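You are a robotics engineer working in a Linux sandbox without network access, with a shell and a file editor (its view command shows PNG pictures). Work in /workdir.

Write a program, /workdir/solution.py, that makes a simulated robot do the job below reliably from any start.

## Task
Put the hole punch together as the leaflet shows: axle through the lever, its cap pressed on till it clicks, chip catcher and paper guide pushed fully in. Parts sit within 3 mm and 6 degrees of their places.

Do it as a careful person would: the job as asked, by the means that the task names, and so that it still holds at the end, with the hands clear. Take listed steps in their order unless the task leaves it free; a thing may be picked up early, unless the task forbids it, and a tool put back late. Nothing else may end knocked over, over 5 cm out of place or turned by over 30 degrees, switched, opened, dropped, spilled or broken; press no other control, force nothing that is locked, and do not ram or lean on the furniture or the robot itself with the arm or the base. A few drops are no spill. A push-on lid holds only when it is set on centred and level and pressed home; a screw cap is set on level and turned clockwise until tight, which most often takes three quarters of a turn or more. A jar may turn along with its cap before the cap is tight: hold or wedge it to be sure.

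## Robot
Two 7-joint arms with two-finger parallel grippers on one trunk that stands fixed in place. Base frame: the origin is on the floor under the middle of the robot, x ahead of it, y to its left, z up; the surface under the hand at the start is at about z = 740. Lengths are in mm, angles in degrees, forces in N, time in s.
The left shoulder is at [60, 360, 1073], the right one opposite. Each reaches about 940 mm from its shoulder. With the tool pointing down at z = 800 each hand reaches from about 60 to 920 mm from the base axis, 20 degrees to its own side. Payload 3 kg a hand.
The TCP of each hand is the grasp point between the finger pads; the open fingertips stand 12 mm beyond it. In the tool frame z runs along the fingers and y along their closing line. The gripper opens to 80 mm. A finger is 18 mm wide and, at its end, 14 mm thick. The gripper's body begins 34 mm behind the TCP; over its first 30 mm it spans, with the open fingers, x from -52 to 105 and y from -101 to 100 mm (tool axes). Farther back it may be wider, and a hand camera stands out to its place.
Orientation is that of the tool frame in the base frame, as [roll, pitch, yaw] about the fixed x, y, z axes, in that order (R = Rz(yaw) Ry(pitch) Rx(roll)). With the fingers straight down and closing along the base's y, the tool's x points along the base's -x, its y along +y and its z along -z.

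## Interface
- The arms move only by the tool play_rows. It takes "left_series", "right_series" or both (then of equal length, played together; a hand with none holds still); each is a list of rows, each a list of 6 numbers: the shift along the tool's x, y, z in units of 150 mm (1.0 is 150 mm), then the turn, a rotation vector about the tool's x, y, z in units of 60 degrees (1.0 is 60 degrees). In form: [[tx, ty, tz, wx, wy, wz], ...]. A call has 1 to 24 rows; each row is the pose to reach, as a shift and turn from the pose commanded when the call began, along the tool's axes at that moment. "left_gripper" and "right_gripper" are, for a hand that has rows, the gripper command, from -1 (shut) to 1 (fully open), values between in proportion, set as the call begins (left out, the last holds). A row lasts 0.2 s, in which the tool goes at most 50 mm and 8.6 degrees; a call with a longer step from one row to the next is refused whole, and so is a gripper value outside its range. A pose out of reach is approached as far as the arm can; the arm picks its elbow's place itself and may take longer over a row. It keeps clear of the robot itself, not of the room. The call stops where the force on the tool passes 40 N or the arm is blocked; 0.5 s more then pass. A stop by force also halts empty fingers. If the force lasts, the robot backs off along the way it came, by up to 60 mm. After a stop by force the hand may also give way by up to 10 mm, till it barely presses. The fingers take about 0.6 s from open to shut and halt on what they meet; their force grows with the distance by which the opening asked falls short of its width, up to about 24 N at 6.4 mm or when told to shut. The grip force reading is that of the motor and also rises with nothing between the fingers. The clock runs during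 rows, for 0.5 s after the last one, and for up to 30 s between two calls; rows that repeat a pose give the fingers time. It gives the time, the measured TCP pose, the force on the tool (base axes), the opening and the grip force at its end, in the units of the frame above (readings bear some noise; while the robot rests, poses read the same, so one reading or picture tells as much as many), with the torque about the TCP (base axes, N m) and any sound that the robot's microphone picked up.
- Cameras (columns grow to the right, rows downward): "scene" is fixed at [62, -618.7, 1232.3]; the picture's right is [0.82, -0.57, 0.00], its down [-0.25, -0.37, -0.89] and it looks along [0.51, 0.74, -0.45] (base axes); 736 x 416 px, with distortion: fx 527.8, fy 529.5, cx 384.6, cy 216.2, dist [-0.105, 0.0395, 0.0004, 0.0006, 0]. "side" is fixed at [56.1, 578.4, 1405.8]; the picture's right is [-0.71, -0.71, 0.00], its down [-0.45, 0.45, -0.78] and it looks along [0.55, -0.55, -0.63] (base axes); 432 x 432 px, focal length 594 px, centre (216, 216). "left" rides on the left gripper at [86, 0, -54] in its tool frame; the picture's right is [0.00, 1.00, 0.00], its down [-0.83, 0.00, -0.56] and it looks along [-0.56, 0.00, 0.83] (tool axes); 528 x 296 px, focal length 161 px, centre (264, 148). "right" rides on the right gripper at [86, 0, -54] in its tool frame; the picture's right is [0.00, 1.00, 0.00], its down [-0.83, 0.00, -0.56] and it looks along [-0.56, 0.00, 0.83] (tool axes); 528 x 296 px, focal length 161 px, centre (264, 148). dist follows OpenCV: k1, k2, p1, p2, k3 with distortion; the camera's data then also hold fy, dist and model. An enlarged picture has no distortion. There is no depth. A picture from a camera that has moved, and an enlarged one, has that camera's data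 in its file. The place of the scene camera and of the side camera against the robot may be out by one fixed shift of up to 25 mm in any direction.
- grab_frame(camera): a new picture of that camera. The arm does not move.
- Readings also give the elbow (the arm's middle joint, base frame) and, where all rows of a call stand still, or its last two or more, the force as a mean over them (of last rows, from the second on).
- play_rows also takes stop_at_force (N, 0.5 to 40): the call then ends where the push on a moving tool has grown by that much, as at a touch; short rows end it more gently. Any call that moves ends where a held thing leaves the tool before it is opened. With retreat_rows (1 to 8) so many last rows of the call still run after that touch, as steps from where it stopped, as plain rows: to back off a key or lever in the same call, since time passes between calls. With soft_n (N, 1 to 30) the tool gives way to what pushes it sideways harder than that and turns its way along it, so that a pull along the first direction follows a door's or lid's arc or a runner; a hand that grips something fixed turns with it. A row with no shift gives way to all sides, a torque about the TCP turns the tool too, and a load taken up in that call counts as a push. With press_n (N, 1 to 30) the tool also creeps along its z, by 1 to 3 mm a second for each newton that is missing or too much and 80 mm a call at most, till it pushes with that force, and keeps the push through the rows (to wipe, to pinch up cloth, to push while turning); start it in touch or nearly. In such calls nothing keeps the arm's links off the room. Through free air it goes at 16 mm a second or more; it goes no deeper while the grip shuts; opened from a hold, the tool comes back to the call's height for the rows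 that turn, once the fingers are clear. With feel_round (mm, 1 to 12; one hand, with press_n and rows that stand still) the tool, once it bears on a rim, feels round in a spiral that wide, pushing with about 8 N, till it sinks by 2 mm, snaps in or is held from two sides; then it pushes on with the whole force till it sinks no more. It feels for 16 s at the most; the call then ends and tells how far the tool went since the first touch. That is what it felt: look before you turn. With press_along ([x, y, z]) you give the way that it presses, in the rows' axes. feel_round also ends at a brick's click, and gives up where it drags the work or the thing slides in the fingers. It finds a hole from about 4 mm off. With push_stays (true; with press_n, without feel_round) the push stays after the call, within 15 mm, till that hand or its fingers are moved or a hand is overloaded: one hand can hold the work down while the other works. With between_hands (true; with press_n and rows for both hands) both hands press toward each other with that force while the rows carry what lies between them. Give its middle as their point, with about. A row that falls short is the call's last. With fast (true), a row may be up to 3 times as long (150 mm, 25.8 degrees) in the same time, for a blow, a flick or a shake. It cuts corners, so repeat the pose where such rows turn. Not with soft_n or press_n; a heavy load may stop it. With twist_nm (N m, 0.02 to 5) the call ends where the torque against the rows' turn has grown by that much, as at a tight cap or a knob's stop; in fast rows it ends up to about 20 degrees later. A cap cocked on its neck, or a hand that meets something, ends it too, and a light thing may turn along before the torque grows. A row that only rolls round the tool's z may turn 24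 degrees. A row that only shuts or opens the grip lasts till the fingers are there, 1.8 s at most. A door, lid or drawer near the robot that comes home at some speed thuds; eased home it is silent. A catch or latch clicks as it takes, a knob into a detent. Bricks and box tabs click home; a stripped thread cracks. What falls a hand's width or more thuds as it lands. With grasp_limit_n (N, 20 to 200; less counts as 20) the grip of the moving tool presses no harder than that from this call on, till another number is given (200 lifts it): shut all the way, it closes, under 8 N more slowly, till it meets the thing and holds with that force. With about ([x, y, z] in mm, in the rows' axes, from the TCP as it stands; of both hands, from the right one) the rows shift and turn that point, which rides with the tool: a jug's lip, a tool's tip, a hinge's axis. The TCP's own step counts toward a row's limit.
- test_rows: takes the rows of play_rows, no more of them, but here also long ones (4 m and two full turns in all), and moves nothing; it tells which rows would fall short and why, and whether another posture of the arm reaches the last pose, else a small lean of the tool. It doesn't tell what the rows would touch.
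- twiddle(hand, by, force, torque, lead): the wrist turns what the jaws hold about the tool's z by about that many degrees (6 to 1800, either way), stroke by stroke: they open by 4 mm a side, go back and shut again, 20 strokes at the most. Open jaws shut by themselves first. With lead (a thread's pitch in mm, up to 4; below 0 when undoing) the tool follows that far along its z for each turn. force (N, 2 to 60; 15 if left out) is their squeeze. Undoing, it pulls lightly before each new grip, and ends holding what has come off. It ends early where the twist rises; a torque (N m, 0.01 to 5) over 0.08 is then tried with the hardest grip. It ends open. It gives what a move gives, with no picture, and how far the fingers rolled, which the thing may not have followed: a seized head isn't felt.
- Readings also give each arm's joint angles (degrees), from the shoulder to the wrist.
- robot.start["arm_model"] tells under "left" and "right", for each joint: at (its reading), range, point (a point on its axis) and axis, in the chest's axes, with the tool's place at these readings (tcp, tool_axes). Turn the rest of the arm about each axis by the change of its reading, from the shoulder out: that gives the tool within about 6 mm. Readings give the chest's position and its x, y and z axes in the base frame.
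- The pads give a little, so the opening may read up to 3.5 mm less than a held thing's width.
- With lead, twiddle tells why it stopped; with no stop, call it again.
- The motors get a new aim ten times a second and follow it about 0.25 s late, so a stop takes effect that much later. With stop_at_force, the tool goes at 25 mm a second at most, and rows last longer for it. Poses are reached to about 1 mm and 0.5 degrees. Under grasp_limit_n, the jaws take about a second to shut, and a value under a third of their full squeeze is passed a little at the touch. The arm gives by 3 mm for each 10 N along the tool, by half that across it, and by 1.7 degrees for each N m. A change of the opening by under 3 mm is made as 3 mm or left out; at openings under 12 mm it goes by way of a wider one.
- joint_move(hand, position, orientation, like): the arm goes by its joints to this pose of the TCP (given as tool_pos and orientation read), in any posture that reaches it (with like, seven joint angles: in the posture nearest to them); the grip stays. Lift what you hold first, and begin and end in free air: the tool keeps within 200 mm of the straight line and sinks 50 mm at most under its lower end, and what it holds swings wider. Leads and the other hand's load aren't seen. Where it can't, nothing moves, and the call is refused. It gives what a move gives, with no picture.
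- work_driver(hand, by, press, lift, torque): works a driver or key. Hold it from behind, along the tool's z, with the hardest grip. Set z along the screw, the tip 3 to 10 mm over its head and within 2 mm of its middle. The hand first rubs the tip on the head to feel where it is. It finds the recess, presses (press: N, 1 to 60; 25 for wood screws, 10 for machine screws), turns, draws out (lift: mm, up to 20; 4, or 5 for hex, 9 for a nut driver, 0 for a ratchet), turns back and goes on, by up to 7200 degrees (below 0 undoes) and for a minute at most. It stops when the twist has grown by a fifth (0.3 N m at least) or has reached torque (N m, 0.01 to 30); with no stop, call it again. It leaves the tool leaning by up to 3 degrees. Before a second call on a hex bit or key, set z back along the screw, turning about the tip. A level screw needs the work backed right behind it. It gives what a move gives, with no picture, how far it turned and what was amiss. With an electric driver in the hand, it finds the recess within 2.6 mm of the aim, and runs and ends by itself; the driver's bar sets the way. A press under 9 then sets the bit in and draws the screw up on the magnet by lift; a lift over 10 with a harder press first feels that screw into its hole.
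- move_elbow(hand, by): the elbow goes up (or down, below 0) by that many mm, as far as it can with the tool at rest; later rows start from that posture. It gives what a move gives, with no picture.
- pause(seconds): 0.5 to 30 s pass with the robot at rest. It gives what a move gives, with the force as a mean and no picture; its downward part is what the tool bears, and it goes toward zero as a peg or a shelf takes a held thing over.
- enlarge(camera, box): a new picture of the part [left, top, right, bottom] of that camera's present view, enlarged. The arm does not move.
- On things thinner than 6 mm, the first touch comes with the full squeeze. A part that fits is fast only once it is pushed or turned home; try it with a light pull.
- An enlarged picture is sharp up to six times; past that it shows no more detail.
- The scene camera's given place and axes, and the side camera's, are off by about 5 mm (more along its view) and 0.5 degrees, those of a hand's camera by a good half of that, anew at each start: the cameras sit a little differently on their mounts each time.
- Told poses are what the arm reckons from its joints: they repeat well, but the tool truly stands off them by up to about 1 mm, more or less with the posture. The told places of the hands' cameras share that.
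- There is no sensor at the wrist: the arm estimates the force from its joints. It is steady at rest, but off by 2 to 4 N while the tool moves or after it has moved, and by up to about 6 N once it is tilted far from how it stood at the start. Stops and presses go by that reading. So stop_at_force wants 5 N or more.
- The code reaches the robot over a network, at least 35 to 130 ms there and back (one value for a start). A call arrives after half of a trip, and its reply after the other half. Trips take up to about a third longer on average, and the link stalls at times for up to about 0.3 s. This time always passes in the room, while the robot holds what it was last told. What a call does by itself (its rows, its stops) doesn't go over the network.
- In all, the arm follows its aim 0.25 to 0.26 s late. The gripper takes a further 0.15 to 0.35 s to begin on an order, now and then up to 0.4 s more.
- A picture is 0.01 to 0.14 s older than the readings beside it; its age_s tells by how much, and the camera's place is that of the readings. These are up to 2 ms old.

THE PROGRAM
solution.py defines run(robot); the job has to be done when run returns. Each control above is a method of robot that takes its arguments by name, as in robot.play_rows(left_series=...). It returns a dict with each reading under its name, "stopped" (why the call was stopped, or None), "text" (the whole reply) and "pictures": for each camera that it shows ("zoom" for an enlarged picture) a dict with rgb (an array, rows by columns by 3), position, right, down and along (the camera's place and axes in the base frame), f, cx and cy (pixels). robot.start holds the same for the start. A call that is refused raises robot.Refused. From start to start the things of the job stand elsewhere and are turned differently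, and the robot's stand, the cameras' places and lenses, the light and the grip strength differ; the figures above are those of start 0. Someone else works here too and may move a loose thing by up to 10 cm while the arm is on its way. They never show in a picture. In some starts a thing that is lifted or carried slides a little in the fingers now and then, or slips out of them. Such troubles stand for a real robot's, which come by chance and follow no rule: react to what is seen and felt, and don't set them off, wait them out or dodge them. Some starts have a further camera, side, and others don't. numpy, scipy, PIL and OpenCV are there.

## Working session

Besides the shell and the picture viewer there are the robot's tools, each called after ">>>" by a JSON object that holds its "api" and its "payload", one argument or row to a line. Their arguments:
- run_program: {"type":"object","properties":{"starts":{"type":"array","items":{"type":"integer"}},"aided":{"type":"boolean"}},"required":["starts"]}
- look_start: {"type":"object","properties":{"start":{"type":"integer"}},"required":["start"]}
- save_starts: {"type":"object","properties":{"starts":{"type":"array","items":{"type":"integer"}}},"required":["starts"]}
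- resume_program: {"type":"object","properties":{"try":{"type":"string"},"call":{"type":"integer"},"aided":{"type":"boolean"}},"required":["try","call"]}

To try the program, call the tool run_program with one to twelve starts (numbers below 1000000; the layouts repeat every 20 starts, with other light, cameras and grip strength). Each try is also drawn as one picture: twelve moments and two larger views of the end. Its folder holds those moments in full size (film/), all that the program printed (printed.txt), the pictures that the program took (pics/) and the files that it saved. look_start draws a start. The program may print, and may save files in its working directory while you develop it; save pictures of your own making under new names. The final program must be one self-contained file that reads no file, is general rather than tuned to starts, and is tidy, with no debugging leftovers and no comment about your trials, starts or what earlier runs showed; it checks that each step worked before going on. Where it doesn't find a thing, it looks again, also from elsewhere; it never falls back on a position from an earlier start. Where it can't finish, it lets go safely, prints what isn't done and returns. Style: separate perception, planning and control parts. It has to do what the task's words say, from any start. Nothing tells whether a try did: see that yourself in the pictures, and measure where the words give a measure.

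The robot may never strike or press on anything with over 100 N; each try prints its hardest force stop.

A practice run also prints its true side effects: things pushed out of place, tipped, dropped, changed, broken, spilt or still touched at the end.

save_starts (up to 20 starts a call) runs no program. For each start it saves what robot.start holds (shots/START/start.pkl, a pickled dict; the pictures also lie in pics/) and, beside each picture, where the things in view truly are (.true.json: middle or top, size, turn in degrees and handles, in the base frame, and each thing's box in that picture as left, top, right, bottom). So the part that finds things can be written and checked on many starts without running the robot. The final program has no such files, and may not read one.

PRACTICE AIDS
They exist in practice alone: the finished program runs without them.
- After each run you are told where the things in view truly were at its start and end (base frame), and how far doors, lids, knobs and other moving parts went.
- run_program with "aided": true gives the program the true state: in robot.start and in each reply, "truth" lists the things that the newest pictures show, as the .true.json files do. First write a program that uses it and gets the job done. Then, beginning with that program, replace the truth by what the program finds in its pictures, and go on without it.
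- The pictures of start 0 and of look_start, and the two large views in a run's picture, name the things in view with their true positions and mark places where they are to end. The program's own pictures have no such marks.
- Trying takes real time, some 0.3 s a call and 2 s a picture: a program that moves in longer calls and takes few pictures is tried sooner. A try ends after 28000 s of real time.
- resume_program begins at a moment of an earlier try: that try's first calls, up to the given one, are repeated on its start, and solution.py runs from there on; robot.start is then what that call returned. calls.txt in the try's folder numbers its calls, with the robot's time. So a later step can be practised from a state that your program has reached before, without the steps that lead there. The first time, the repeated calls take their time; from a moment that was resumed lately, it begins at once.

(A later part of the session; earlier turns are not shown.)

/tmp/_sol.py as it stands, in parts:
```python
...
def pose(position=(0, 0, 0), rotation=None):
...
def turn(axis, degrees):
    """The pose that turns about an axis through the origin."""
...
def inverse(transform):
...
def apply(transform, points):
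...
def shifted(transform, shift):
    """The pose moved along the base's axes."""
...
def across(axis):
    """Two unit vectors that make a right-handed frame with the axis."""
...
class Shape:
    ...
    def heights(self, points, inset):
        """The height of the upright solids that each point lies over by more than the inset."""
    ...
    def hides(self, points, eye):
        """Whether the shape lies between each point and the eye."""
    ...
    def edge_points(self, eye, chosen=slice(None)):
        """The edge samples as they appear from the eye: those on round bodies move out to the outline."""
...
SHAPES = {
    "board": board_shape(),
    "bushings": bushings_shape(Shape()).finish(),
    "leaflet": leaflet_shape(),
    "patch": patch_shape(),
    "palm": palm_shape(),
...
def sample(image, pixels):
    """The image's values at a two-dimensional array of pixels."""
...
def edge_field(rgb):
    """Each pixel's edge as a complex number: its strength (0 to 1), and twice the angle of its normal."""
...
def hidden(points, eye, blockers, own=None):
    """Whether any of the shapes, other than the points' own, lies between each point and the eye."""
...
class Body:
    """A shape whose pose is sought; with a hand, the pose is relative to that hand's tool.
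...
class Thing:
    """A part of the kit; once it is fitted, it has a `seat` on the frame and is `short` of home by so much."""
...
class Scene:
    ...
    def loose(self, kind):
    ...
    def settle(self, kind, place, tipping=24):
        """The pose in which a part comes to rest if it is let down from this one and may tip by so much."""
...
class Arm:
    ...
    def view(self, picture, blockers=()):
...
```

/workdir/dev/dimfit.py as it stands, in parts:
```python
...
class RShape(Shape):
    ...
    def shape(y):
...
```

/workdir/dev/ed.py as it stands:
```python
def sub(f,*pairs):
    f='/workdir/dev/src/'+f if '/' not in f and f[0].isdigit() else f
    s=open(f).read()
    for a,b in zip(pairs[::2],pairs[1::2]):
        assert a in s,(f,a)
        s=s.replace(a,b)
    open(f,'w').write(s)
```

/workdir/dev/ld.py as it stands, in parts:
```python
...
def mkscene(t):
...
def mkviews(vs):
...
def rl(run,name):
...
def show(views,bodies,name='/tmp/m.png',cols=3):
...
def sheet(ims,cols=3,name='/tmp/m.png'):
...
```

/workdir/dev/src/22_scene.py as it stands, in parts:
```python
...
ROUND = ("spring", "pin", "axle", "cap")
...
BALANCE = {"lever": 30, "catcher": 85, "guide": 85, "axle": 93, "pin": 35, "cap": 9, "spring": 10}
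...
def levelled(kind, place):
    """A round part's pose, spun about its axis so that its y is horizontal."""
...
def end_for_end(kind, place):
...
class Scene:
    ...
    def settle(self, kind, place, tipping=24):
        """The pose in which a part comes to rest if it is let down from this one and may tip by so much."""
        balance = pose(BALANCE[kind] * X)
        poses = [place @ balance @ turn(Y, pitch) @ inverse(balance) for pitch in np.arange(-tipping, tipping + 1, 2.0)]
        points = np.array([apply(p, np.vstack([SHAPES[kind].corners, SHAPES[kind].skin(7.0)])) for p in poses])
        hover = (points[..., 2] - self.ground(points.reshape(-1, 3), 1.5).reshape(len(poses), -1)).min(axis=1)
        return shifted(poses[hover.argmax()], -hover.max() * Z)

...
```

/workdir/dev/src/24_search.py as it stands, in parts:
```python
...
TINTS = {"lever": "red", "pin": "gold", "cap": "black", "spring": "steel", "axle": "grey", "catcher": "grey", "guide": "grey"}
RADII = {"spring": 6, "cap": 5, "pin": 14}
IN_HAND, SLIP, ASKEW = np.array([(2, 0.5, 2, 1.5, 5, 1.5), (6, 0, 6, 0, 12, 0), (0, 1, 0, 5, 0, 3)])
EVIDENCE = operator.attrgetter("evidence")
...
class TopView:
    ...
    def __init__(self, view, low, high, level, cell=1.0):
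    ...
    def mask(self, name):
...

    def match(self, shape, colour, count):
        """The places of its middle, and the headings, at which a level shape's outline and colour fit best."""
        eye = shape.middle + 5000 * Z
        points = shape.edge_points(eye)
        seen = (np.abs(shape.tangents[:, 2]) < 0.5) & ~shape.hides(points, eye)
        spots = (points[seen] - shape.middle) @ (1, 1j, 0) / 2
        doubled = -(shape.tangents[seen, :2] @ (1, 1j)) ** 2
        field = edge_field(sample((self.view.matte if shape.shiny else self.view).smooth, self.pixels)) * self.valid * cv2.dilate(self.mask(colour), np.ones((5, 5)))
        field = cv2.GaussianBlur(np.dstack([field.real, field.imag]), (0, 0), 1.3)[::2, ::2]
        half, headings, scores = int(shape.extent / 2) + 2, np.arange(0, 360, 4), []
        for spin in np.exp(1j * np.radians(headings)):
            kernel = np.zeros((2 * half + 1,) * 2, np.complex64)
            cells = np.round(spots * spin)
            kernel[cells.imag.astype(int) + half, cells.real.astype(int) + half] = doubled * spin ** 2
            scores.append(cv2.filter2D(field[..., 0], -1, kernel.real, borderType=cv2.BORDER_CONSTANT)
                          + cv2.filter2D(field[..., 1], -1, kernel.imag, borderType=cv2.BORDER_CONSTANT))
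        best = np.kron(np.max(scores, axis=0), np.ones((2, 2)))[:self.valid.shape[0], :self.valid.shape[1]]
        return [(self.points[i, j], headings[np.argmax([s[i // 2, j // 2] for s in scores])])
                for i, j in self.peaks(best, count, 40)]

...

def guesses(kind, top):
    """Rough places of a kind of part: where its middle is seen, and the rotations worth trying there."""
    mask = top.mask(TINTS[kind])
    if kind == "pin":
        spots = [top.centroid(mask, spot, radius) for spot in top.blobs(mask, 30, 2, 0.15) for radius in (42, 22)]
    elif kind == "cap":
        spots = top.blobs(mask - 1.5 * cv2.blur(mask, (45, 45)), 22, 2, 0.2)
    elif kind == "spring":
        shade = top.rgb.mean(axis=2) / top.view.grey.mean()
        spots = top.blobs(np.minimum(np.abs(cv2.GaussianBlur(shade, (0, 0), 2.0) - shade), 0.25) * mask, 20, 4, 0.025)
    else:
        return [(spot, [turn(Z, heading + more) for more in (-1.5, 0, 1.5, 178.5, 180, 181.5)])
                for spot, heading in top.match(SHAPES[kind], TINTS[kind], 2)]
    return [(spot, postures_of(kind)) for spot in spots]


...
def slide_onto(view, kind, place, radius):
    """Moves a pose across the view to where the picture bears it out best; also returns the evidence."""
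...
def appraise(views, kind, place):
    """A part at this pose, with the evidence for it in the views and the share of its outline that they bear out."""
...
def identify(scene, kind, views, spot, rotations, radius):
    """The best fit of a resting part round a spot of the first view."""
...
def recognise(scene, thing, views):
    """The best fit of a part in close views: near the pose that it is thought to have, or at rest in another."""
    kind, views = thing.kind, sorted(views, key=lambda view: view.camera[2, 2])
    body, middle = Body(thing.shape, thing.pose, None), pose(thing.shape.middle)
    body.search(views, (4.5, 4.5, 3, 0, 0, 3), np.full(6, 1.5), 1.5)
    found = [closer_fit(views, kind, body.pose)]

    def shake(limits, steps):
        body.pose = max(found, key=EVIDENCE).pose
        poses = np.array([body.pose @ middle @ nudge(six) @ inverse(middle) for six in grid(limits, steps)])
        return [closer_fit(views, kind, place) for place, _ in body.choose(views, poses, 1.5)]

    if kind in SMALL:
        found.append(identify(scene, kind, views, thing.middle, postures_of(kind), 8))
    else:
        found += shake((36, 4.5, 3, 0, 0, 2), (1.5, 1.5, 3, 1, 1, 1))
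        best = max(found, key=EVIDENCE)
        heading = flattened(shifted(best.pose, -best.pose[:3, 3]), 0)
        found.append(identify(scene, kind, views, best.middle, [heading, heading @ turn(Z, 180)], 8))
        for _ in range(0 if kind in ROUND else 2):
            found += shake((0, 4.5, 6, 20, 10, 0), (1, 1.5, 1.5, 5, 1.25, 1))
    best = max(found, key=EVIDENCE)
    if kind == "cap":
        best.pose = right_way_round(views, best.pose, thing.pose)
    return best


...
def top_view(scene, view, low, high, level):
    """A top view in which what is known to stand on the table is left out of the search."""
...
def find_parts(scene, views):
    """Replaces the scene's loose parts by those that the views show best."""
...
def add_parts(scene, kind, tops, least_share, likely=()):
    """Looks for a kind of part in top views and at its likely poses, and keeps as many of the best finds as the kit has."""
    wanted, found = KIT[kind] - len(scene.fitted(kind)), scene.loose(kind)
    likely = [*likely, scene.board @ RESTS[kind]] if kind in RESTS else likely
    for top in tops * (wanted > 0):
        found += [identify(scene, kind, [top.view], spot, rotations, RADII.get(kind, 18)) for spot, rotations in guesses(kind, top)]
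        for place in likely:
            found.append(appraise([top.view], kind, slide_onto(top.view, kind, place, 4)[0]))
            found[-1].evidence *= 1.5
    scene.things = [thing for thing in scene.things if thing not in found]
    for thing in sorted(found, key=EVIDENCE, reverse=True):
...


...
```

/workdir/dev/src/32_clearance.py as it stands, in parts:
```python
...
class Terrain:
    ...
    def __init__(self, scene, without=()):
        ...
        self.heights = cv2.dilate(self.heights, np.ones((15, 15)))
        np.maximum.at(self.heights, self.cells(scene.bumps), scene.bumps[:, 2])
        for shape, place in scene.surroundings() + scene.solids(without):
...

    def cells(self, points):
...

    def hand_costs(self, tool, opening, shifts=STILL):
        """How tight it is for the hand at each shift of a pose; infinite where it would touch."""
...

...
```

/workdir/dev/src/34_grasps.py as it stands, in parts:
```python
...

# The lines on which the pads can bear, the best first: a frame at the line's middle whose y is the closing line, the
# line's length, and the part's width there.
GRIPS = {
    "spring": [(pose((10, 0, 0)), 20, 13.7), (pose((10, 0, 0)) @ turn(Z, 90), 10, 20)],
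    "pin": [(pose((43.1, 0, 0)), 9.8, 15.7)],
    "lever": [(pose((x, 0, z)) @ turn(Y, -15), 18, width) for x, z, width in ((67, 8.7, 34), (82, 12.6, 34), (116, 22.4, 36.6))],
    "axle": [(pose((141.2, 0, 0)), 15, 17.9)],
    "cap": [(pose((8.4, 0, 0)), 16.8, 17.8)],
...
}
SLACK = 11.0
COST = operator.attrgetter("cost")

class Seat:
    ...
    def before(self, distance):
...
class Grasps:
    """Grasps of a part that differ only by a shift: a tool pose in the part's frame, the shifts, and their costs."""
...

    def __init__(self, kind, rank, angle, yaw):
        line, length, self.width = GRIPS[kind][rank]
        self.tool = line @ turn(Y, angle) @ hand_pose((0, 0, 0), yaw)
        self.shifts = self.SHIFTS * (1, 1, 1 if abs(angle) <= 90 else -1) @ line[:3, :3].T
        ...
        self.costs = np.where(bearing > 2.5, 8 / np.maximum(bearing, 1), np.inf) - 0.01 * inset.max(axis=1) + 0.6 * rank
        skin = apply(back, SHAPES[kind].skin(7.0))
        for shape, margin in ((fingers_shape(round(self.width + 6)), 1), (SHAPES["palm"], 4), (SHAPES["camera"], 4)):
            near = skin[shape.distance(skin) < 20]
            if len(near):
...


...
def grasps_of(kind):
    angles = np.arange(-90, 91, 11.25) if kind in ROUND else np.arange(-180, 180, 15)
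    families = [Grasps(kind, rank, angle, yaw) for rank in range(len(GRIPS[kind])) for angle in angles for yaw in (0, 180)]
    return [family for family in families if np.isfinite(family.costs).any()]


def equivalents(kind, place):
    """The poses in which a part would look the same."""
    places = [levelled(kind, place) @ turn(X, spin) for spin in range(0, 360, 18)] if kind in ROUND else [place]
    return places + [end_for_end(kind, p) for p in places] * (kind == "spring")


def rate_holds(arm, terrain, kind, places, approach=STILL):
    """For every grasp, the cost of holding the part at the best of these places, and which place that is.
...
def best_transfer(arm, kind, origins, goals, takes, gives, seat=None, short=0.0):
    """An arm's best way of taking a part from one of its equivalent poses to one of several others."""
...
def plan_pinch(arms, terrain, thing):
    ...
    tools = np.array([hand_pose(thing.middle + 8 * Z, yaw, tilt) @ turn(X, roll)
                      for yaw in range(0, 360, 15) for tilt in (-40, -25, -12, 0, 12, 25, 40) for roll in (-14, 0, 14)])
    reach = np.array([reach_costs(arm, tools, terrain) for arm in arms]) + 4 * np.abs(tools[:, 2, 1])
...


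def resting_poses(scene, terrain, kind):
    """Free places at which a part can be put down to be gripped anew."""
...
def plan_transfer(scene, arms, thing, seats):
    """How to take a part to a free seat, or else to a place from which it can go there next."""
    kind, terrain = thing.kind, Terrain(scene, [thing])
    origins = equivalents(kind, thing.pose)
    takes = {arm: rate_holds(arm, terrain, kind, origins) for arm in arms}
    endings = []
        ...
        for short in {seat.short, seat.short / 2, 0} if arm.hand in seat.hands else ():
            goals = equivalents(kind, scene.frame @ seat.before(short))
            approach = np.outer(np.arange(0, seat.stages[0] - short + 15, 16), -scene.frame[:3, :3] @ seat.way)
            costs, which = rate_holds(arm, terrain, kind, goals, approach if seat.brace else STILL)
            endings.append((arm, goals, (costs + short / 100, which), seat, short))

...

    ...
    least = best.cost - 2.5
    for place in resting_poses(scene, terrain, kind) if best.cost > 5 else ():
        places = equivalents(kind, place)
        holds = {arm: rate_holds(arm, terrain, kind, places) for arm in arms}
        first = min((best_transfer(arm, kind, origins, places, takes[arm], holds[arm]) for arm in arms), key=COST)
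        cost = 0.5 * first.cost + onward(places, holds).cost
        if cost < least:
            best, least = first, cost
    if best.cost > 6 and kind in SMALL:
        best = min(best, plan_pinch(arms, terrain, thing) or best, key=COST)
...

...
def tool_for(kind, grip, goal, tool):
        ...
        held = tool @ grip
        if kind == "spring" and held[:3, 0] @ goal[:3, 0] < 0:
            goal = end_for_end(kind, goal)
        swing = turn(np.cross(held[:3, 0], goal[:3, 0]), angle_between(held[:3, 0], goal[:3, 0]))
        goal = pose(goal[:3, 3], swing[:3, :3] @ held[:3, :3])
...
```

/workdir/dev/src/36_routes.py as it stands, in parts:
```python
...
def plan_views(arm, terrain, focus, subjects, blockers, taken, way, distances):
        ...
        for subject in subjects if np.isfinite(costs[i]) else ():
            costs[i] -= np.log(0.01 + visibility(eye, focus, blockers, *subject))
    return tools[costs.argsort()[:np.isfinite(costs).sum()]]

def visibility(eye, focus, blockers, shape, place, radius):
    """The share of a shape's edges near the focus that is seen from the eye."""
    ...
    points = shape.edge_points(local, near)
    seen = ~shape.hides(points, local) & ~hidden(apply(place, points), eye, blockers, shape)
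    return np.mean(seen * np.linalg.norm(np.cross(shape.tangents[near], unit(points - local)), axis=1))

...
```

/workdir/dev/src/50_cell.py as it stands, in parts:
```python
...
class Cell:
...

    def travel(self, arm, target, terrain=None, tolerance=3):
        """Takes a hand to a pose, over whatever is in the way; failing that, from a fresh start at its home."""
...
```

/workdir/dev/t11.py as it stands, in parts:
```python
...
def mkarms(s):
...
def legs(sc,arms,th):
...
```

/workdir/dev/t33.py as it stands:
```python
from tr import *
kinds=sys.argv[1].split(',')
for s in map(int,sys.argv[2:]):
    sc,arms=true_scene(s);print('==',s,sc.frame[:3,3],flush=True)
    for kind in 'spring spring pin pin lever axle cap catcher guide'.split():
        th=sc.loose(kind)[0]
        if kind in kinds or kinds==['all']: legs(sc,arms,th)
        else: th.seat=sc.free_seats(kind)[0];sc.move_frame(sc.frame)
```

View /tmp/m.png

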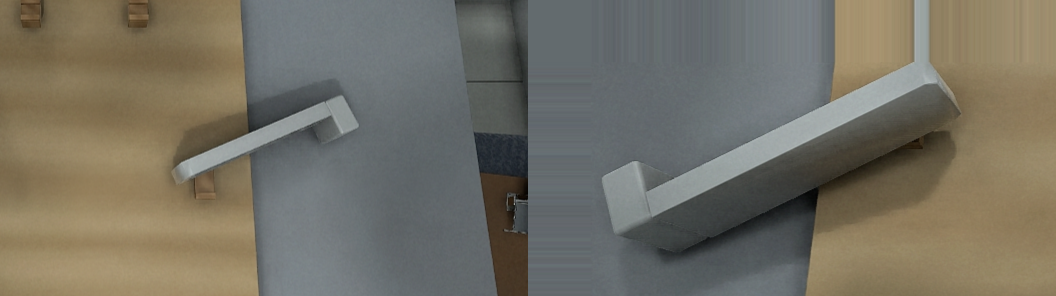

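```bash
cd /workdir/dev; export OMP_NUM_THREADS=1 OPENBLAS_NUM_THREADS=1; cat src/00_geometry.py | sed -n 1,107p | grep -v '^$'; cat t11.py | head -40
```

```text
"""Assembles a two-hole punch with two arms.
The file has five parts: geometry, shapes, perception, planning and control, followed by the job's steps.
Lengths are in mm and angles in degrees; a pose is a 4 x 4 matrix.
"""
import contextlib
import copy
import dataclasses
import functools
import itertools
import operator
import cv2
import numpy as np
from scipy.spatial.transform import Rotation
# ======================================================================================================================
# Geometry
# ======================================================================================================================
X, Y, Z = np.eye(3)
def unit(v):
    v = np.asarray(v, float)
    return v / np.maximum(np.linalg.norm(v, axis=-1, keepdims=True), 1e-12)
def pose(position=(0, 0, 0), rotation=None):
    result = np.eye(4)
    result[:3, 3] = position
    if rotation is not None:
        result[:3, :3] = rotation
    return result
def turn(axis, degrees):
    """The pose that turns about an axis through the origin."""
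    return pose(rotation=Rotation.from_rotvec(unit(axis) * degrees, degrees=True).as_matrix())
def nudge(six):
    """The pose given by a shift and a rotation vector."""
    return pose(six[:3], Rotation.from_rotvec(np.array(six[3:], float), degrees=True).as_matrix())
def rotation_vector(rotation):
    return Rotation.from_matrix(rotation).as_rotvec(degrees=True)
def as_six(transform):
    return np.r_[transform[:3, 3], rotation_vector(transform[:3, :3])]
def inverse(transform):
    rotation = transform[:3, :3].T
    return pose(-rotation @ transform[:3, 3], rotation)
def apply(transform, points):
    return np.asarray(points, float) @ transform[:3, :3].T + transform[:3, 3]
def shifted(transform, shift):
    """The pose moved along the base's axes."""
    return pose(shift) @ transform
def gap(a, b):
    """Distance and angle between two poses."""
    six = as_six(inverse(a) @ b)
    return np.linalg.norm(six[:3]), np.linalg.norm(six[3:])
def angle_between(a, b):
    return np.degrees(np.arccos(np.clip(unit(a) @ unit(b), -1, 1)))
def across(axis):
    """Two unit vectors that make a right-handed frame with the axis."""
    first = unit(np.cross(Z if abs(unit(axis)[2]) < 0.9 else Y, axis))
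    return first, np.cross(unit(axis), first)
def along(position, axis):
    """A pose whose z is the given axis."""
    return pose(position, np.column_stack([*across(axis), unit(axis)]))
def hand_pose(position, yaw=0.0, tilt=0.0):
    """A tool pose: straight down, tilted away from the camera's side, then turned about the vertical."""
    return pose(position) @ turn(Z, yaw) @ turn(Y, 180 - tilt)
def lean_and_yaw(tool):
    """Splits a tool's rotation into a lean from straight down (a rotation vector) and a turn about the vertical."""
    lean = unit(np.cross(-Z, tool[:3, 2])) * angle_between(-Z, tool[:3, 2])
    forward = -nudge(np.r_[0, 0, 0, -lean])[:3, :3] @ tool[:3, 0]
    return lean, np.degrees(np.arctan2(forward[1], forward[0]))
def between(start, end, step=40.0, degrees=7.5):
    """Poses along the straight way from start (left out) to end."""
    six = as_six(inverse(start) @ end)
    count = max(1, int(np.ceil(max(np.linalg.norm(six[:3]) / step, np.linalg.norm(six[3:]) / degrees))))
    return [start @ nudge(six * i / count) for i in range(1, count + 1)]
from ld import *
import time,sys
class A:
    def __init__(s,st,h):
        s.hand=h;s.side=1 if h=='left' else -1;s.kinematics=Kinematics(st,h);s.load=None;s.opening=30
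        s.tool=hand_pose((430,s.side*440,1100),-s.side*25,-15);s.parked=s.angles=s.kinematics.postures(s.tool[None])[0][0]
def desc(T):
    l,y=lean_and_yaw(T);z=T[:3,2];return 'lean%2.0f@%4.0f yaw%4.0f cam%s'%(np.linalg.norm(l),np.degrees(np.arctan2(z[1],z[0])),y,'low' if T[2,0]<-.01 else 'high')
def mkarms(s):
    st=pickle.load(open(f'../shots/{s%20}/start.pkl','rb'));arms=[A(st,'left'),A(st,'right')];arms[0].other,arms[1].other=arms[1],arms[0];return arms
def load(s):
    sc=Scene();sc.frame,sc.board,sc.leaflet,sc.clutter,th=pickle.load(open(f'scene{s}.pkl','rb'));sc.things=[Thing(*t) for t in th]
    return sc,mkarms(s)
def legs(sc,arms,th):
    kind=th.kind;seats=[q for q in SEATS[kind] if not any(q is t.seat for t in sc.fitted(kind))]
    th.pose=sc.snap(kind,th.pose)
    for leg in range(3):
        t0=time.time();p=plan_transfer(sc,arms,th,seats)
        if p is None: print(kind,'NO PLAN',th.middle-sc.frame[:3,3],th.pose[:3,0]);break
        if p.goal is None:
            print('   pinch w %.1f'%p.width,p.grasp[:3,3],p.grasp[:3,1],'roll %.0f'%np.degrees(np.arcsin((p.origin@p.grasp)[2,1])));sc.things.remove(th);p.arm.load=Body(th.shape,inverse(p.grasp),None,p.arm.hand);p.arm.opening=p.width;p.goal=plan_rest(sc,p.arm,kind)@inverse(p.grasp);p.arm.load=None;sc.things.append(th)
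        print('%-7s %-5s %.1f'%(kind,p.arm.hand,p.cost),np.round(th.middle-sc.frame[:3,3]),'ax%.1f'%th.pose[2,0],'|',desc(p.origin@p.grasp),'|',desc(p.goal@p.grasp),'| g',p.grasp[:3,3],'short %d'%p.short if p.seat else 'STAGE %s'%np.round(p.goal[:3,3]),'%.0fs'%(time.time()-t0))
        th.pose=p.goal
        if p.seat: break
    th.seat=(p.seat if p and p.seat else seats[0]);sc.move_frame(sc.frame)
if __name__=='__main__':
  for s in map(int,sys.argv[1:]):
    sc,arms=load(s);print('==',s,sc.frame[:3,3])
    for kind in 'spring spring pin pin lever axle cap catcher guide'.split():
        if sc.loose(kind): legs(sc,arms,sc.loose(kind)[0])
```

```bash
cd /workdir/dev; export OMP_NUM_THREADS=1 OPENBLAS_NUM_THREADS=1; python3 - <<'E'
from ed import sub
sub('34_grasps.py',
'''# The lines on which the pads can bear, the best first: a frame at the line's middle whose y is the closing line, the
# line's length, and the part's width there.
''','''# The lines on which the pads can bear, the best first: a frame at the line's middle whose y is the closing line, the
# line's length, and the part's width there. The spare ones only serve to lay a part down elsewhere.
''',
'''[(pose((10, 0, 0)), 20, 13.7), (pose((10, 0, 0)) @ turn(Z, 90), 10, 20)],''','''[(pose((10, 0, 0)), 20, 13.7)],''',
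'''SLACK = 11.0
''','''SPARE_GRIPS = {
    "spring": [(pose((10, 0, 0)) @ turn(Z, 90), 10, 20)],
    "lever": [(pose((19.6, y, 6)) @ turn(Z, 90), 20, 65) for y in (-40, 40)],
    "axle": [(pose((95, 0, 0)), 20, 7.8)],
    "catcher": [(pose((85, 0, 6)), 20, 30.6)] + [(pose((123.1, 0, 21)) @ turn(Z, a), 28, 15.8) for a in (-90, 90)],
    "guide": [(pose((85, 0, 6)), 20, 13.1)] + [(pose((137.4, 0, 22)) @ turn(Z, a), 20, 12.8) for a in (-90, 90)],
}
SLACK = 11.0
''',
'''    def __init__(self, kind, rank, angle, yaw):
        line, length, self.width = GRIPS[kind][rank]
''','''    def __init__(self, kind, rank, grip, angle, yaw):
        line, length, self.width = grip
        self.spare = rank >= len(GRIPS[kind])
''',
'''        skin = apply(back, SHAPES[kind].skin(7.0))
''','''        layers = (1,) if kind in ROUND else (1, 0.6, 0.2)
        skin = apply(back, np.vstack([SHAPES[kind].skin(7.0) * (1, layer, 1) for layer in layers]))
''',
'''    families = [Grasps(kind, rank, angle, yaw) for rank in range(len(GRIPS[kind])) for angle in angles for yaw in (0, 180)]
''','''    grips = enumerate(GRIPS[kind] + SPARE_GRIPS.get(kind, []))
    families = [Grasps(kind, rank, grip, angle, yaw) for rank, grip in grips for angle in angles for yaw in (0, 180)]
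''',
'''def equivalents(kind, place):
    """The poses in which a part would look the same."""
    places = [levelled(kind, place) @ turn(X, spin) for spin in range(0, 360, 18)] if kind in ROUND else [place]
    return places + [end_for_end(kind, p) for p in places] * (kind == "spring")
''','''def spins(kind, place):
    return [levelled(kind, place) @ turn(X, spin) for spin in range(0, 360, 18)] if kind in ROUND else [place]


def equivalents(kind, place):
    """The poses in which a part would look the same."""
    return spins(kind, place) + [end_for_end(kind, spun) for spun in spins(kind, place) if kind == "spring"]
''',
'''            goals = equivalents(kind, scene.frame @ seat.before(short))''','''            goals = spins(kind, scene.frame @ seat.before(short))''',
'''            endings.append((arm, goals,''','''            costs[[family.spare for family in grasps_of(kind)]] = np.inf
            endings.append((arm, goals,''',
'''        if kind == "spring" and held[:3, 0] @ goal[:3, 0] < 0:
            goal = end_for_end(kind, goal)
''','')
sub('50_cell.py','terrain=None, tolerance=3)','terrain=None, tolerance=6)')
sub('22_scene.py','''        balance = pose(BALANCE[kind] * X)
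        poses = [place @ balance @ turn(Y, pitch) @ inverse(balance) for pitch in np.arange(-tipping, tipping + 1, 2.0)]
''','''        balance, axis = apply(place, BALANCE[kind] * X), across(place[:3, 0])[0]
        poses = [shifted(turn(axis, pitch) @ shifted(place, -balance), balance) for pitch in np.arange(-tipping, tipping + 1, 2.0)]
''')
sub('32_clearance.py','''        np.maximum.at(self.heights, self.cells(scene.bumps)''','''        self.heap = self.heights.copy()
        np.maximum.at(self.heights, self.cells(scene.bumps)''',
'''    def hand_costs(''','''    def heap_hides(self, points, eye):
        sights = np.linspace(points, eye, 10)[2:]
        return (sights[..., 2] < self.heap[self.cells(sights)]).any(axis=0)

    def hand_costs(''')
sub('36_routes.py','visibility(eye, focus, blockers, *subject)','visibility(eye, focus, terrain, blockers, *subject)',
'def visibility(eye, focus, blockers,','def visibility(eye, focus, terrain, blockers,',
'''    seen = ~shape.hides(points, local) & ~hidden(apply(place, points), eye, blockers, shape)
''','''    placed = apply(place, points)
    seen = ~(shape.hides(points, local) | hidden(placed, eye, blockers, shape) | terrain.heap_hides(placed, eye))
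''')
sub('24_search.py',
'''RADII = {''','''ROLLS = {"lever": (0, 180), "catcher": (0, -90, 90), "guide": (0, -90, 90)}
RADII = {''',
'''    def match(self, shape, colour, count):
        """The places of its middle, and the headings, at which a level shape's outline and colour fit best."""
        eye = shape.middle + 5000 * Z
        points = shape.edge_points(eye)
        seen = (np.abs(shape.tangents[:, 2]) < 0.5) & ~shape.hides(points, eye)
        spots = (points[seen] - shape.middle) @ (1, 1j, 0) / 2
        doubled = -(shape.tangents[seen, :2] @ (1, 1j)) ** 2
        field = edge_field(sample((self.view.matte if shape.shiny else self.view).smooth, self.pixels)) * self.valid * cv2.dilate(self.mask(colour), np.ones((5, 5)))
''','''    def match(self, shape, posture, colour, count):
        """The places of its middle, and the headings, at which a shape's outline and colour fit best."""
        eye = shape.middle + 5000 * posture[2, :3]
        points, tangents = shape.edge_points(eye), apply(posture, shape.tangents)
        seen = (np.abs(tangents[:, 2]) < 0.5) & ~shape.hides(points, eye)
        spots = apply(posture, points[seen] - shape.middle) @ (1, 1j, 0) / 2
        doubled = -(tangents[seen, :2] @ (1, 1j)) ** 2
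        field = edge_field(sample((self.view.matte if shape.shiny else self.view).smooth, self.pixels))
        field = field * self.valid * cv2.dilate(self.mask(colour), np.ones((5, 5)))
''',
'''def guesses(kind, top):
    """Rough''','''def guesses(kind, top, roll):
    """Rough''',
'''        return [(spot, [turn(Z, heading + more) for more in (-1.5, 0, 1.5, 178.5, 180, 181.5)])
                for spot, heading in top.match(SHAPES[kind], TINTS[kind], 2)]''',
'''        return [(spot, [turn(Z, heading + more) @ turn(X, roll) for more in (-1.5, 0, 1.5, 178.5, 180, 181.5)])
                for spot, heading in top.match(SHAPES[kind], turn(X, roll), TINTS[kind], 2)]''',
'''        found.append(identify(scene, kind, views, best.middle, [heading, heading @ turn(Z, 180)], 8))
''','''        rotations = [heading @ turn(Z, more) @ turn(X, roll) for more in (0, 180) for roll in ROLLS.get(kind, (0,))]
        found.append(identify(scene, kind, views, best.middle, rotations, 8))
''',
'''    for top in tops * (wanted > 0):
        found += [identify(scene, kind, [top.view], spot, rotations, RADII.get(kind, 18)) for spot, rotations in guesses(kind, top)]
        for place in likely:
            found.append(appraise([top.view], kind, slide_onto(top.view, kind, place, 4)[0]))
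            found[-1].evidence *= 1.5
''','''    for top, place in itertools.product(tops, likely if wanted else ()):
        found.append(appraise([top.view], kind, slide_onto(top.view, kind, place, 4)[0]))
        found[-1].evidence *= 1.5
    for roll in ROLLS.get(kind, (0,)) if wanted else ():
        if not (roll and found and max(found, key=EVIDENCE).share > 0.35):
            found += [identify(scene, kind, [top.view], *guess, RADII.get(kind, 18))
                      for top in tops for guess in guesses(kind, top, roll)]
''')
E
cat > t43.py <<'E'
# replay a survey/search pickle: t43.py RUN vNNN kind
from ld import *
import time
d=rl(sys.argv[1],sys.argv[2]);sc=mkscene(d['scene']);vs=mkviews(d['views']);t0=time.time()
if len(vs)==2: find_parts(sc,vs)
else: add_parts(sc,d['part'],[top_view(sc,vs[0],d['low'],d['low']+300,d['level'])],0.25)
L=[t for t in sc.things if not t.seat]
for t in L: print(t.kind,t.middle,'%.2f %.0f'%(t.share,t.evidence),t.pose[:3,0],t.pose[:3,2])
print('%.0fs'%(time.time()-t0))
sheet(show(vs,[Body(t.shape,t.pose,None) for t in L]),2)
E
python3 t43.py 024_start123 v513; python3 t43.py 024_start123 v581; python3 t43.py 024_start123 v602
```

```text
Traceback (most recent call last):
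  File "/workdir/dev/t43.py", line 4, in <module>
    d=rl(sys.argv[1],sys.argv[2]);sc=mkscene(d['scene']);vs=mkviews(d['views']);t0=time.time()
         ^^^
NameError: name 'sys' is not defined. Did you forget to import 'sys'?
Traceback (most recent call last):
  File "/workdir/dev/t43.py", line 4, in <module>
    d=rl(sys.argv[1],sys.argv[2]);sc=mkscene(d['scene']);vs=mkviews(d['views']);t0=time.time()
         ^^^
NameError: name 'sys' is not defined. Did you forget to import 'sys'?
Traceback (most recent call last):
  File "/workdir/dev/t43.py", line 4, in <module>
    d=rl(sys.argv[1],sys.argv[2]);sc=mkscene(d['scene']);vs=mkviews(d['views']);t0=time.time()
         ^^^
NameError: name 'sys' is not defined. Did you forget to import 'sys'?
```

```bash
cd /workdir/dev; export OMP_NUM_THREADS=1 OPENBLAS_NUM_THREADS=1; sed -i 's/^import time/import time,sys/' t43.py; python3 t43.py 024_start123 v513 & python3 t43.py 024_start123 v581 > /tmp/a; python3 t43.py 024_start123 v602 >>/tmp/a; wait; cat /tmp/a
```

```text
catcher [ 700.65 -309.8   762.  ] 0.39 77 [ 0.39 -0.91 -0.1 ] [-0.92 -0.39 -0.06]
guide [553.25 252.74 753.75] 0.43 128 [ 0.37  0.93 -0.  ] [ 0.01 -0.    1.  ]
23s
guide [553.07 252.74 753.76] 0.00 0 [ 0.37  0.93 -0.  ] [0. 0. 1.]
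7s
guide [553.07 252.74 753.76] 0.00 0 [ 0.37  0.93 -0.  ] [0. 0. 1.]
catcher [ 840.02 -131.89  762.48] 0.26 35 [-0.02 -1.   -0.01] [ 0.   -0.01  1.  ]
6s
```

```bash
cd /workdir/dev; export OMP_NUM_THREADS=1 OPENBLAS_NUM_THREADS=1; sed -i 's/s.load=None;s.opening=30/s.load=None;s.opening=30;s.shunned=[]/' t11.py; cat > t44.py <<'E'
from tr import *
d=rl('024_start134','p603');sc=mkscene(d[0]);arms=mkarms(14);legs(sc,arms,sc.loose('guide')[0])
for kind in('catcher','guide'):
  for roll,h,xy in ((-90,-67,(700,-310)),(90,-67,(700,-310)),(90,10,(600,-160)),(-90,170,(560,-160)),(90,100,(600,180))):
    d=rl('024_start123','v513');sc=mkscene(d['scene']);arms=mkarms(3);sc.things=[t for t in sc.things if t.seat]
    th=Thing(kind,sc.settle(kind,pose((*xy,800))@turn(Z,h)@turn(X,roll)@pose(-SHAPES[kind].middle)));sc.things.append(th);print(kind,roll,h,xy,th.middle,flush=True)
    legs(sc,arms,th)
E
time python3 t44.py 2>&1 | cut -c1-190
```

```text
guide   left  1.9 [-145.  267.   13.] ax-0.0 | lean15@  98 yaw -82 camhigh | lean15@  90 yaw -90 camhigh | g [137.4   0.   26. ] STAGE [288.  66. 741.] 6s
guide   left  0.9 [-271.  -81.    6.] ax0.0 | lean15@ 180 yaw 180 camlow | lean15@ -88 yaw -88 camlow | g [139.4   0.   18. ] short 0 1s
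catcher -90 -67 (700, -310) [ 700.04 -310.1   761.65]
catcher right 3.4 [ -32. -296.   14.] ax-0.1 | lean31@-167 yaw-155 camlow | lean60@ -90 yaw  90 camhigh | g [123.1 -10.   26. ] STAGE [536.  86. 740.] 7s
catcher right 1.3 [-262.  100.    5.] ax0.0 | lean 0@  -0 yaw  -0 camhigh | lean 0@  90 yaw  90 camhigh | g [123.   0.  16.] short 45 2s
catcher 90 -67 (700, -310) [ 700.04 -310.1   762.08]
catcher right 4.0 [ -32. -296.   14.] ax-0.1 | lean31@  33 yaw  21 camlow | lean60@ -45 yaw 135 camhigh | g [123.1   6.   26. ] STAGE [424.  40. 740.] 5s
catcher right 1.2 [-262.  100.    5.] ax0.0 | lean 0@-135 yaw-135 camhigh | lean 0@  90 yaw  90 camhigh | g [123.   0.  16.] short 45 2s
catcher 90 10 (600, -160) [ 600.01 -160.    762.03]
catcher right 3.3 [-132. -146.   14.] ax0.0 | lean60@  99 yaw -79 camhigh | lean30@-135 yaw-135 camlow | g [123.1  10.   26. ] STAGE [424. 132. 740.] 5s
catcher right 1.2 [-262.  100.    5.] ax0.0 | lean 0@ 135 yaw 135 camhigh | lean 0@  90 yaw  90 camhigh | g [123.   0.  16.] short 45 2s
catcher -90 170 (560, -160) [ 559.95 -159.99  760.44]
catcher right 3.4 [-172. -146.   13.] ax-0.1 | lean30@  73 yaw  81 camlow | lean60@ -90 yaw  90 camhigh | g [123.1  -2.   26. ] STAGE [536.  86. 740.] 5s
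catcher right 1.3 [-262.  100.    5.] ax0.0 | lean 0@  -0 yaw  -0 camhigh | lean 0@  90 yaw  90 camhigh | g [123.   0.  16.] short 45 2s
catcher 90 100 (600, 180) [600.   180.   763.19]
catcher left  2.7 [-132.  194.   15.] ax0.0 | lean30@-170 yaw-170 camlow | lean60@  90 yaw -90 camhigh | g [123.1   6.   26. ] STAGE [536.  86. 740.] 5s
catcher right 1.3 [-262.  100.    5.] ax0.0 | lean 0@  -0 yaw  -0 camhigh | lean 0@  90 yaw  90 camhigh | g [123.   0.  16.] short 45 2s
guide -90 -67 (700, -310) [ 700.03 -310.07  758.05]
guide   right 3.8 [ -32. -296.   10.] ax-0.1 | lean31@-167 yaw-155 camlow | lean60@ -90 yaw  90 camhigh | g [137.4  -8.   26. ] STAGE [532. -94. 740.] 4s
guide   left  0.9 [-272.  -80.    6.] ax0.0 | lean 0@  -0 yaw  -0 camhigh | lean 0@ -90 yaw -90 camhigh | g [137.4   0.   17. ] short 0 1s
guide 90 -67 (700, -310) [ 700.03 -310.07  758.31]
guide   right 4.7 [ -32. -296.   10.] ax-0.1 | lean31@  33 yaw  21 camlow | lean60@ -45 yaw 135 camhigh | g [137.4   8.   26. ] STAGE [409.  35. 740.] 4s
guide   left  0.7 [-272.  100.    6.] ax0.0 | lean15@-135 yaw-135 camlow | lean15@ -90 yaw -90 camlow | g [139.4   0.   19. ] short 0 1s
guide 90 10 (600, -160) [ 600.01 -160.    756.52]
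guide NO PLAN [-132.19 -146.15    8.63] [0.98 0.17 0.03]
guide -90 170 (560, -160) [ 559.99 -160.    754.05]
guide   right 3.3 [-172. -146.    6.] ax-0.0 | lean30@  77 yaw  81 camlow | lean60@ -90 yaw  90 camhigh | g [137.4  -6.   26. ] STAGE [532. -94. 740.] 4s
guide   left  0.9 [-272.  -80.    6.] ax0.0 | lean 0@  -0 yaw  -0 camhigh | lean 0@ -90 yaw -90 camhigh | g [137.4   0.   17. ] short 0 1s
guide 90 100 (600, 180) [600.   180.01 756.78]
guide   left  3.4 [-132.  194.    9.] ax0.0 | lean30@-173 yaw-169 camlow | lean60@  90 yaw -90 camhigh | g [137.4   8.   26. ] STAGE [532. -94. 740.] 4s
guide   left  0.9 [-272.  -80.    6.] ax0.0 | lean 0@  -0 yaw  -0 camhigh | lean 0@ -90 yaw -90 camhigh | g [137.4   0.   17. ] short 0 1s
real	1m6.285s
user	1m4.608s
sys	0m0.361s
```

```bash
cd /workdir/dev; export OMP_NUM_THREADS=1 OPENBLAS_NUM_THREADS=1; python3 - <<'E'
from ed import sub
sub('34_grasps.py',
'''    for place in resting_poses(scene, terrain, kind) if best.cost > 5 else ():
        places = equivalents(kind, place)
        holds = {arm: rate_holds(arm, terrain, kind, places) for arm in arms}
        first = min((best_transfer(arm, kind, origins, places, takes[arm], holds[arm]) for arm in arms), key=COST)
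''','''    for place in resting_poses(scene, terrain, kind) if best.cost > 5 else ():
        drops = places = equivalents(kind, place)
        gives = holds = {arm: rate_holds(arm, terrain, kind, places) for arm in arms}
        if kind in ROLLS and abs(thing.pose[2, 1]) > 0.5:
            drops = [scene.settle(kind, place @ turn(X, roll), 0) for roll in (-RIGHTING, RIGHTING)]
            gives = {arm: rate_holds(arm, terrain, kind, drops) for arm in arms}
        first = min((best_transfer(arm, kind, origins, drops, takes[arm], gives[arm]) for arm in arms), key=COST)
''',
'''SLACK = 11.0
''','''SLACK = 11.0
RIGHTING = 25
''',
'''    """How to take a part to a free seat, or else to a place from which it can go there next."""''',
'''    """How to take a part to a free seat, or else to a place from which it can go there next.

    A part that lies on its side is laid down nearly upright, and rights itself.
    """''',
'''for tilt in (-40, -25, -12, 0, 12, 25, 40)''','''for tilt in (-40, -25, -15, -9, -4, 0, 4, 9, 15, 25, 40)''')
E
(time python3 t44.py 2>&1 | cut -c1-190 | grep "STAGE\|NO") & python3 t33.py spring 18 6 5 > /tmp/a; wait; cat /tmp/a
```

```text
guide   left  1.9 [-145.  267.   13.] ax-0.0 | lean15@  98 yaw -82 camhigh | lean15@  90 yaw -90 camhigh | g [137.4   0.   26. ] STAGE [288.  66. 741.] 5s
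catcher right 2.3 [ -32. -296.   14.] ax-0.1 | lean31@-167 yaw  25 camhigh | lean35@-135 yaw-135 camlow | g [123.1  -6.   26. ] STAGE [516.  40. 747.] 10s
catcher right 1.8 [-266.   96.   10.] ax0.0 | lean 5@-135 yaw  45 camhigh | lean30@-135 yaw  45 camhigh | g [123.1 -10.   26. ] STAGE [516.  40. 740.] 5s
catcher right 2.5 [ -32. -296.   14.] ax-0.1 | lean16@  44 yaw  22 camlow | lean50@-135 yaw  45 camhigh | g [123.1   4.   24. ] STAGE [424. 132. 747.] 8s
catcher right 1.9 [-266.   96.   10.] ax0.0 | lean 5@-135 yaw  45 camhigh | lean30@-135 yaw  45 camhigh | g [123.1   2.   27. ] STAGE [424. 132. 740.] 5s
catcher right 2.2 [-132. -146.   14.] ax0.0 | lean15@  93 yaw 100 camlow | lean50@-135 yaw  45 camhigh | g [123.1   0.   24. ] STAGE [424. 132. 747.] 8s
catcher right 1.9 [-266.   96.   10.] ax0.0 | lean 5@-135 yaw  45 camhigh | lean30@-135 yaw  45 camhigh | g [123.1   2.   27. ] STAGE [424. 132. 740.] 5s
catcher left  2.4 [-172. -146.   13.] ax-0.1 | lean30@  73 yaw -99 camhigh | lean35@-135 yaw-135 camlow | g [123.1  -2.   26. ] STAGE [516.  40. 747.] 8s
catcher right 1.8 [-266.   96.   10.] ax0.0 | lean 5@-135 yaw  45 camhigh | lean30@-135 yaw  45 camhigh | g [123.1 -10.   26. ] STAGE [516.  40. 740.] 5s
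catcher left  2.2 [-132.  194.   15.] ax0.0 | lean15@-170 yaw-170 camlow | lean50@-135 yaw  45 camhigh | g [123.1   0.   24. ] STAGE [424. 132. 747.] 8s
catcher right 1.9 [-266.   96.   10.] ax0.0 | lean 5@-135 yaw  45 camhigh | lean30@-135 yaw  45 camhigh | g [123.1   2.   27. ] STAGE [424. 132. 740.] 5s
guide   right 2.9 [ -32. -296.   10.] ax-0.1 | lean31@-167 yaw  25 camhigh | lean35@  90 yaw  90 camlow | g [137.4  -8.   26. ] STAGE [388. -94. 745.] 7s
guide   left  1.8 [-272.  -74.    9.] ax0.0 | lean10@ -90 yaw -90 camlow | lean15@  90 yaw -90 camhigh | g [137.4   0.   26. ] STAGE [388.  86. 740.] 4s
guide   right 2.8 [ -32. -296.   10.] ax-0.1 | lean 6@ 113 yaw  23 camhigh | lean65@ -45 yaw 135 camhigh | g [137.4   6.   27. ] STAGE [409.  35. 745.] 8s
guide   right 1.8 [-268.   96.    9.] ax0.0 | lean10@ 135 yaw 135 camlow | lean15@-135 yaw  45 camhigh | g [137.4   2.   26. ] STAGE [409.  47. 740.] 4s
guide   right 2.2 [-132. -146.    9.] ax0.0 | lean15@  93 yaw 100 camlow | lean50@-135 yaw  45 camhigh | g [137.4   6.   24. ] STAGE [409.  47. 745.] 8s
guide   right 1.8 [-276.    6.    9.] ax0.0 | lean 5@-135 yaw  45 camhigh | lean30@-135 yaw  45 camhigh | g [137.4   2.   27. ] STAGE [409.  47. 740.] 4s
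guide   left  2.5 [-172. -146.    6.] ax-0.0 | lean45@  78 yaw -99 camhigh | lean20@ 135 yaw 135 camlow | g [137.4  -8.   27. ] STAGE [ 409. -145.  745.] 7s
guide   left  1.8 [-276.  -76.    9.] ax0.0 | lean 5@ 135 yaw -45 camhigh | lean30@  90 yaw -90 camhigh | g [137.4  -2.   27. ] STAGE [388. -94. 740.] 4s
guide   left  2.6 [-132.  194.    9.] ax0.0 | lean15@-177 yaw-170 camlow | lean50@-135 yaw  45 camhigh | g [137.4   6.   24. ] STAGE [409. 137. 745.] 8s
guide   right 1.8 [-276.   96.    9.] ax0.0 | lean 5@-135 yaw  45 camhigh | lean30@-135 yaw  45 camhigh | g [137.4   2.   27. ] STAGE [409.  47. 740.] 4s
== 18 [680. -15. 748.]
spring  left  0.6 [-79. 130.  10.] ax1.0 | lean11@ 144 yaw -36 camhigh | lean11@ -18 yaw 162 camhigh | g [18.  0.  0.] short 0 4s
spring NO PLAN [96. 12. 10.] [0. 0. 1.]
== 6 [680. 135. 748.]
spring  left  2.4 [117.  -7.  -1.] ax0.0 | lean 0@   2 yaw   2 camhigh | lean 0@  -0 yaw  -0 camhigh | g [16.  0.  8.] STAGE [580.  15. 755.] 39s
spring  right 2.1 [-110. -120.    7.] ax0.0 | lean23@ 180 yaw 180 camlow | lean68@ -18 yaw 162 camhigh | g [16.  0.  9.] short 0 3s
spring  right 0.8 [-171.   18.    2.] ax1.0 | lean 0@  -0 yaw  -0 camhigh | lean 0@ -45 yaw -18 camhigh | g [20.  0.  5.] short 0 3s
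== 5 [630.  35. 748.]
spring  left  1.0 [111.  85.   2.] ax1.0 | lean 0@ 180 yaw  -0 camhigh | lean 0@ 180 yaw  -0 camhigh | g [20.  0.  5.] short 0 5s
spring  right 0.6 [  23. -245.   10.] ax1.0 | lean11@-162 yaw  18 camhigh | lean11@  -0 yaw 180 camhigh | g [18.  0.  0.] short 0 3s
real	2m22.603s
user	2m20.939s
sys	0m0.408s
```

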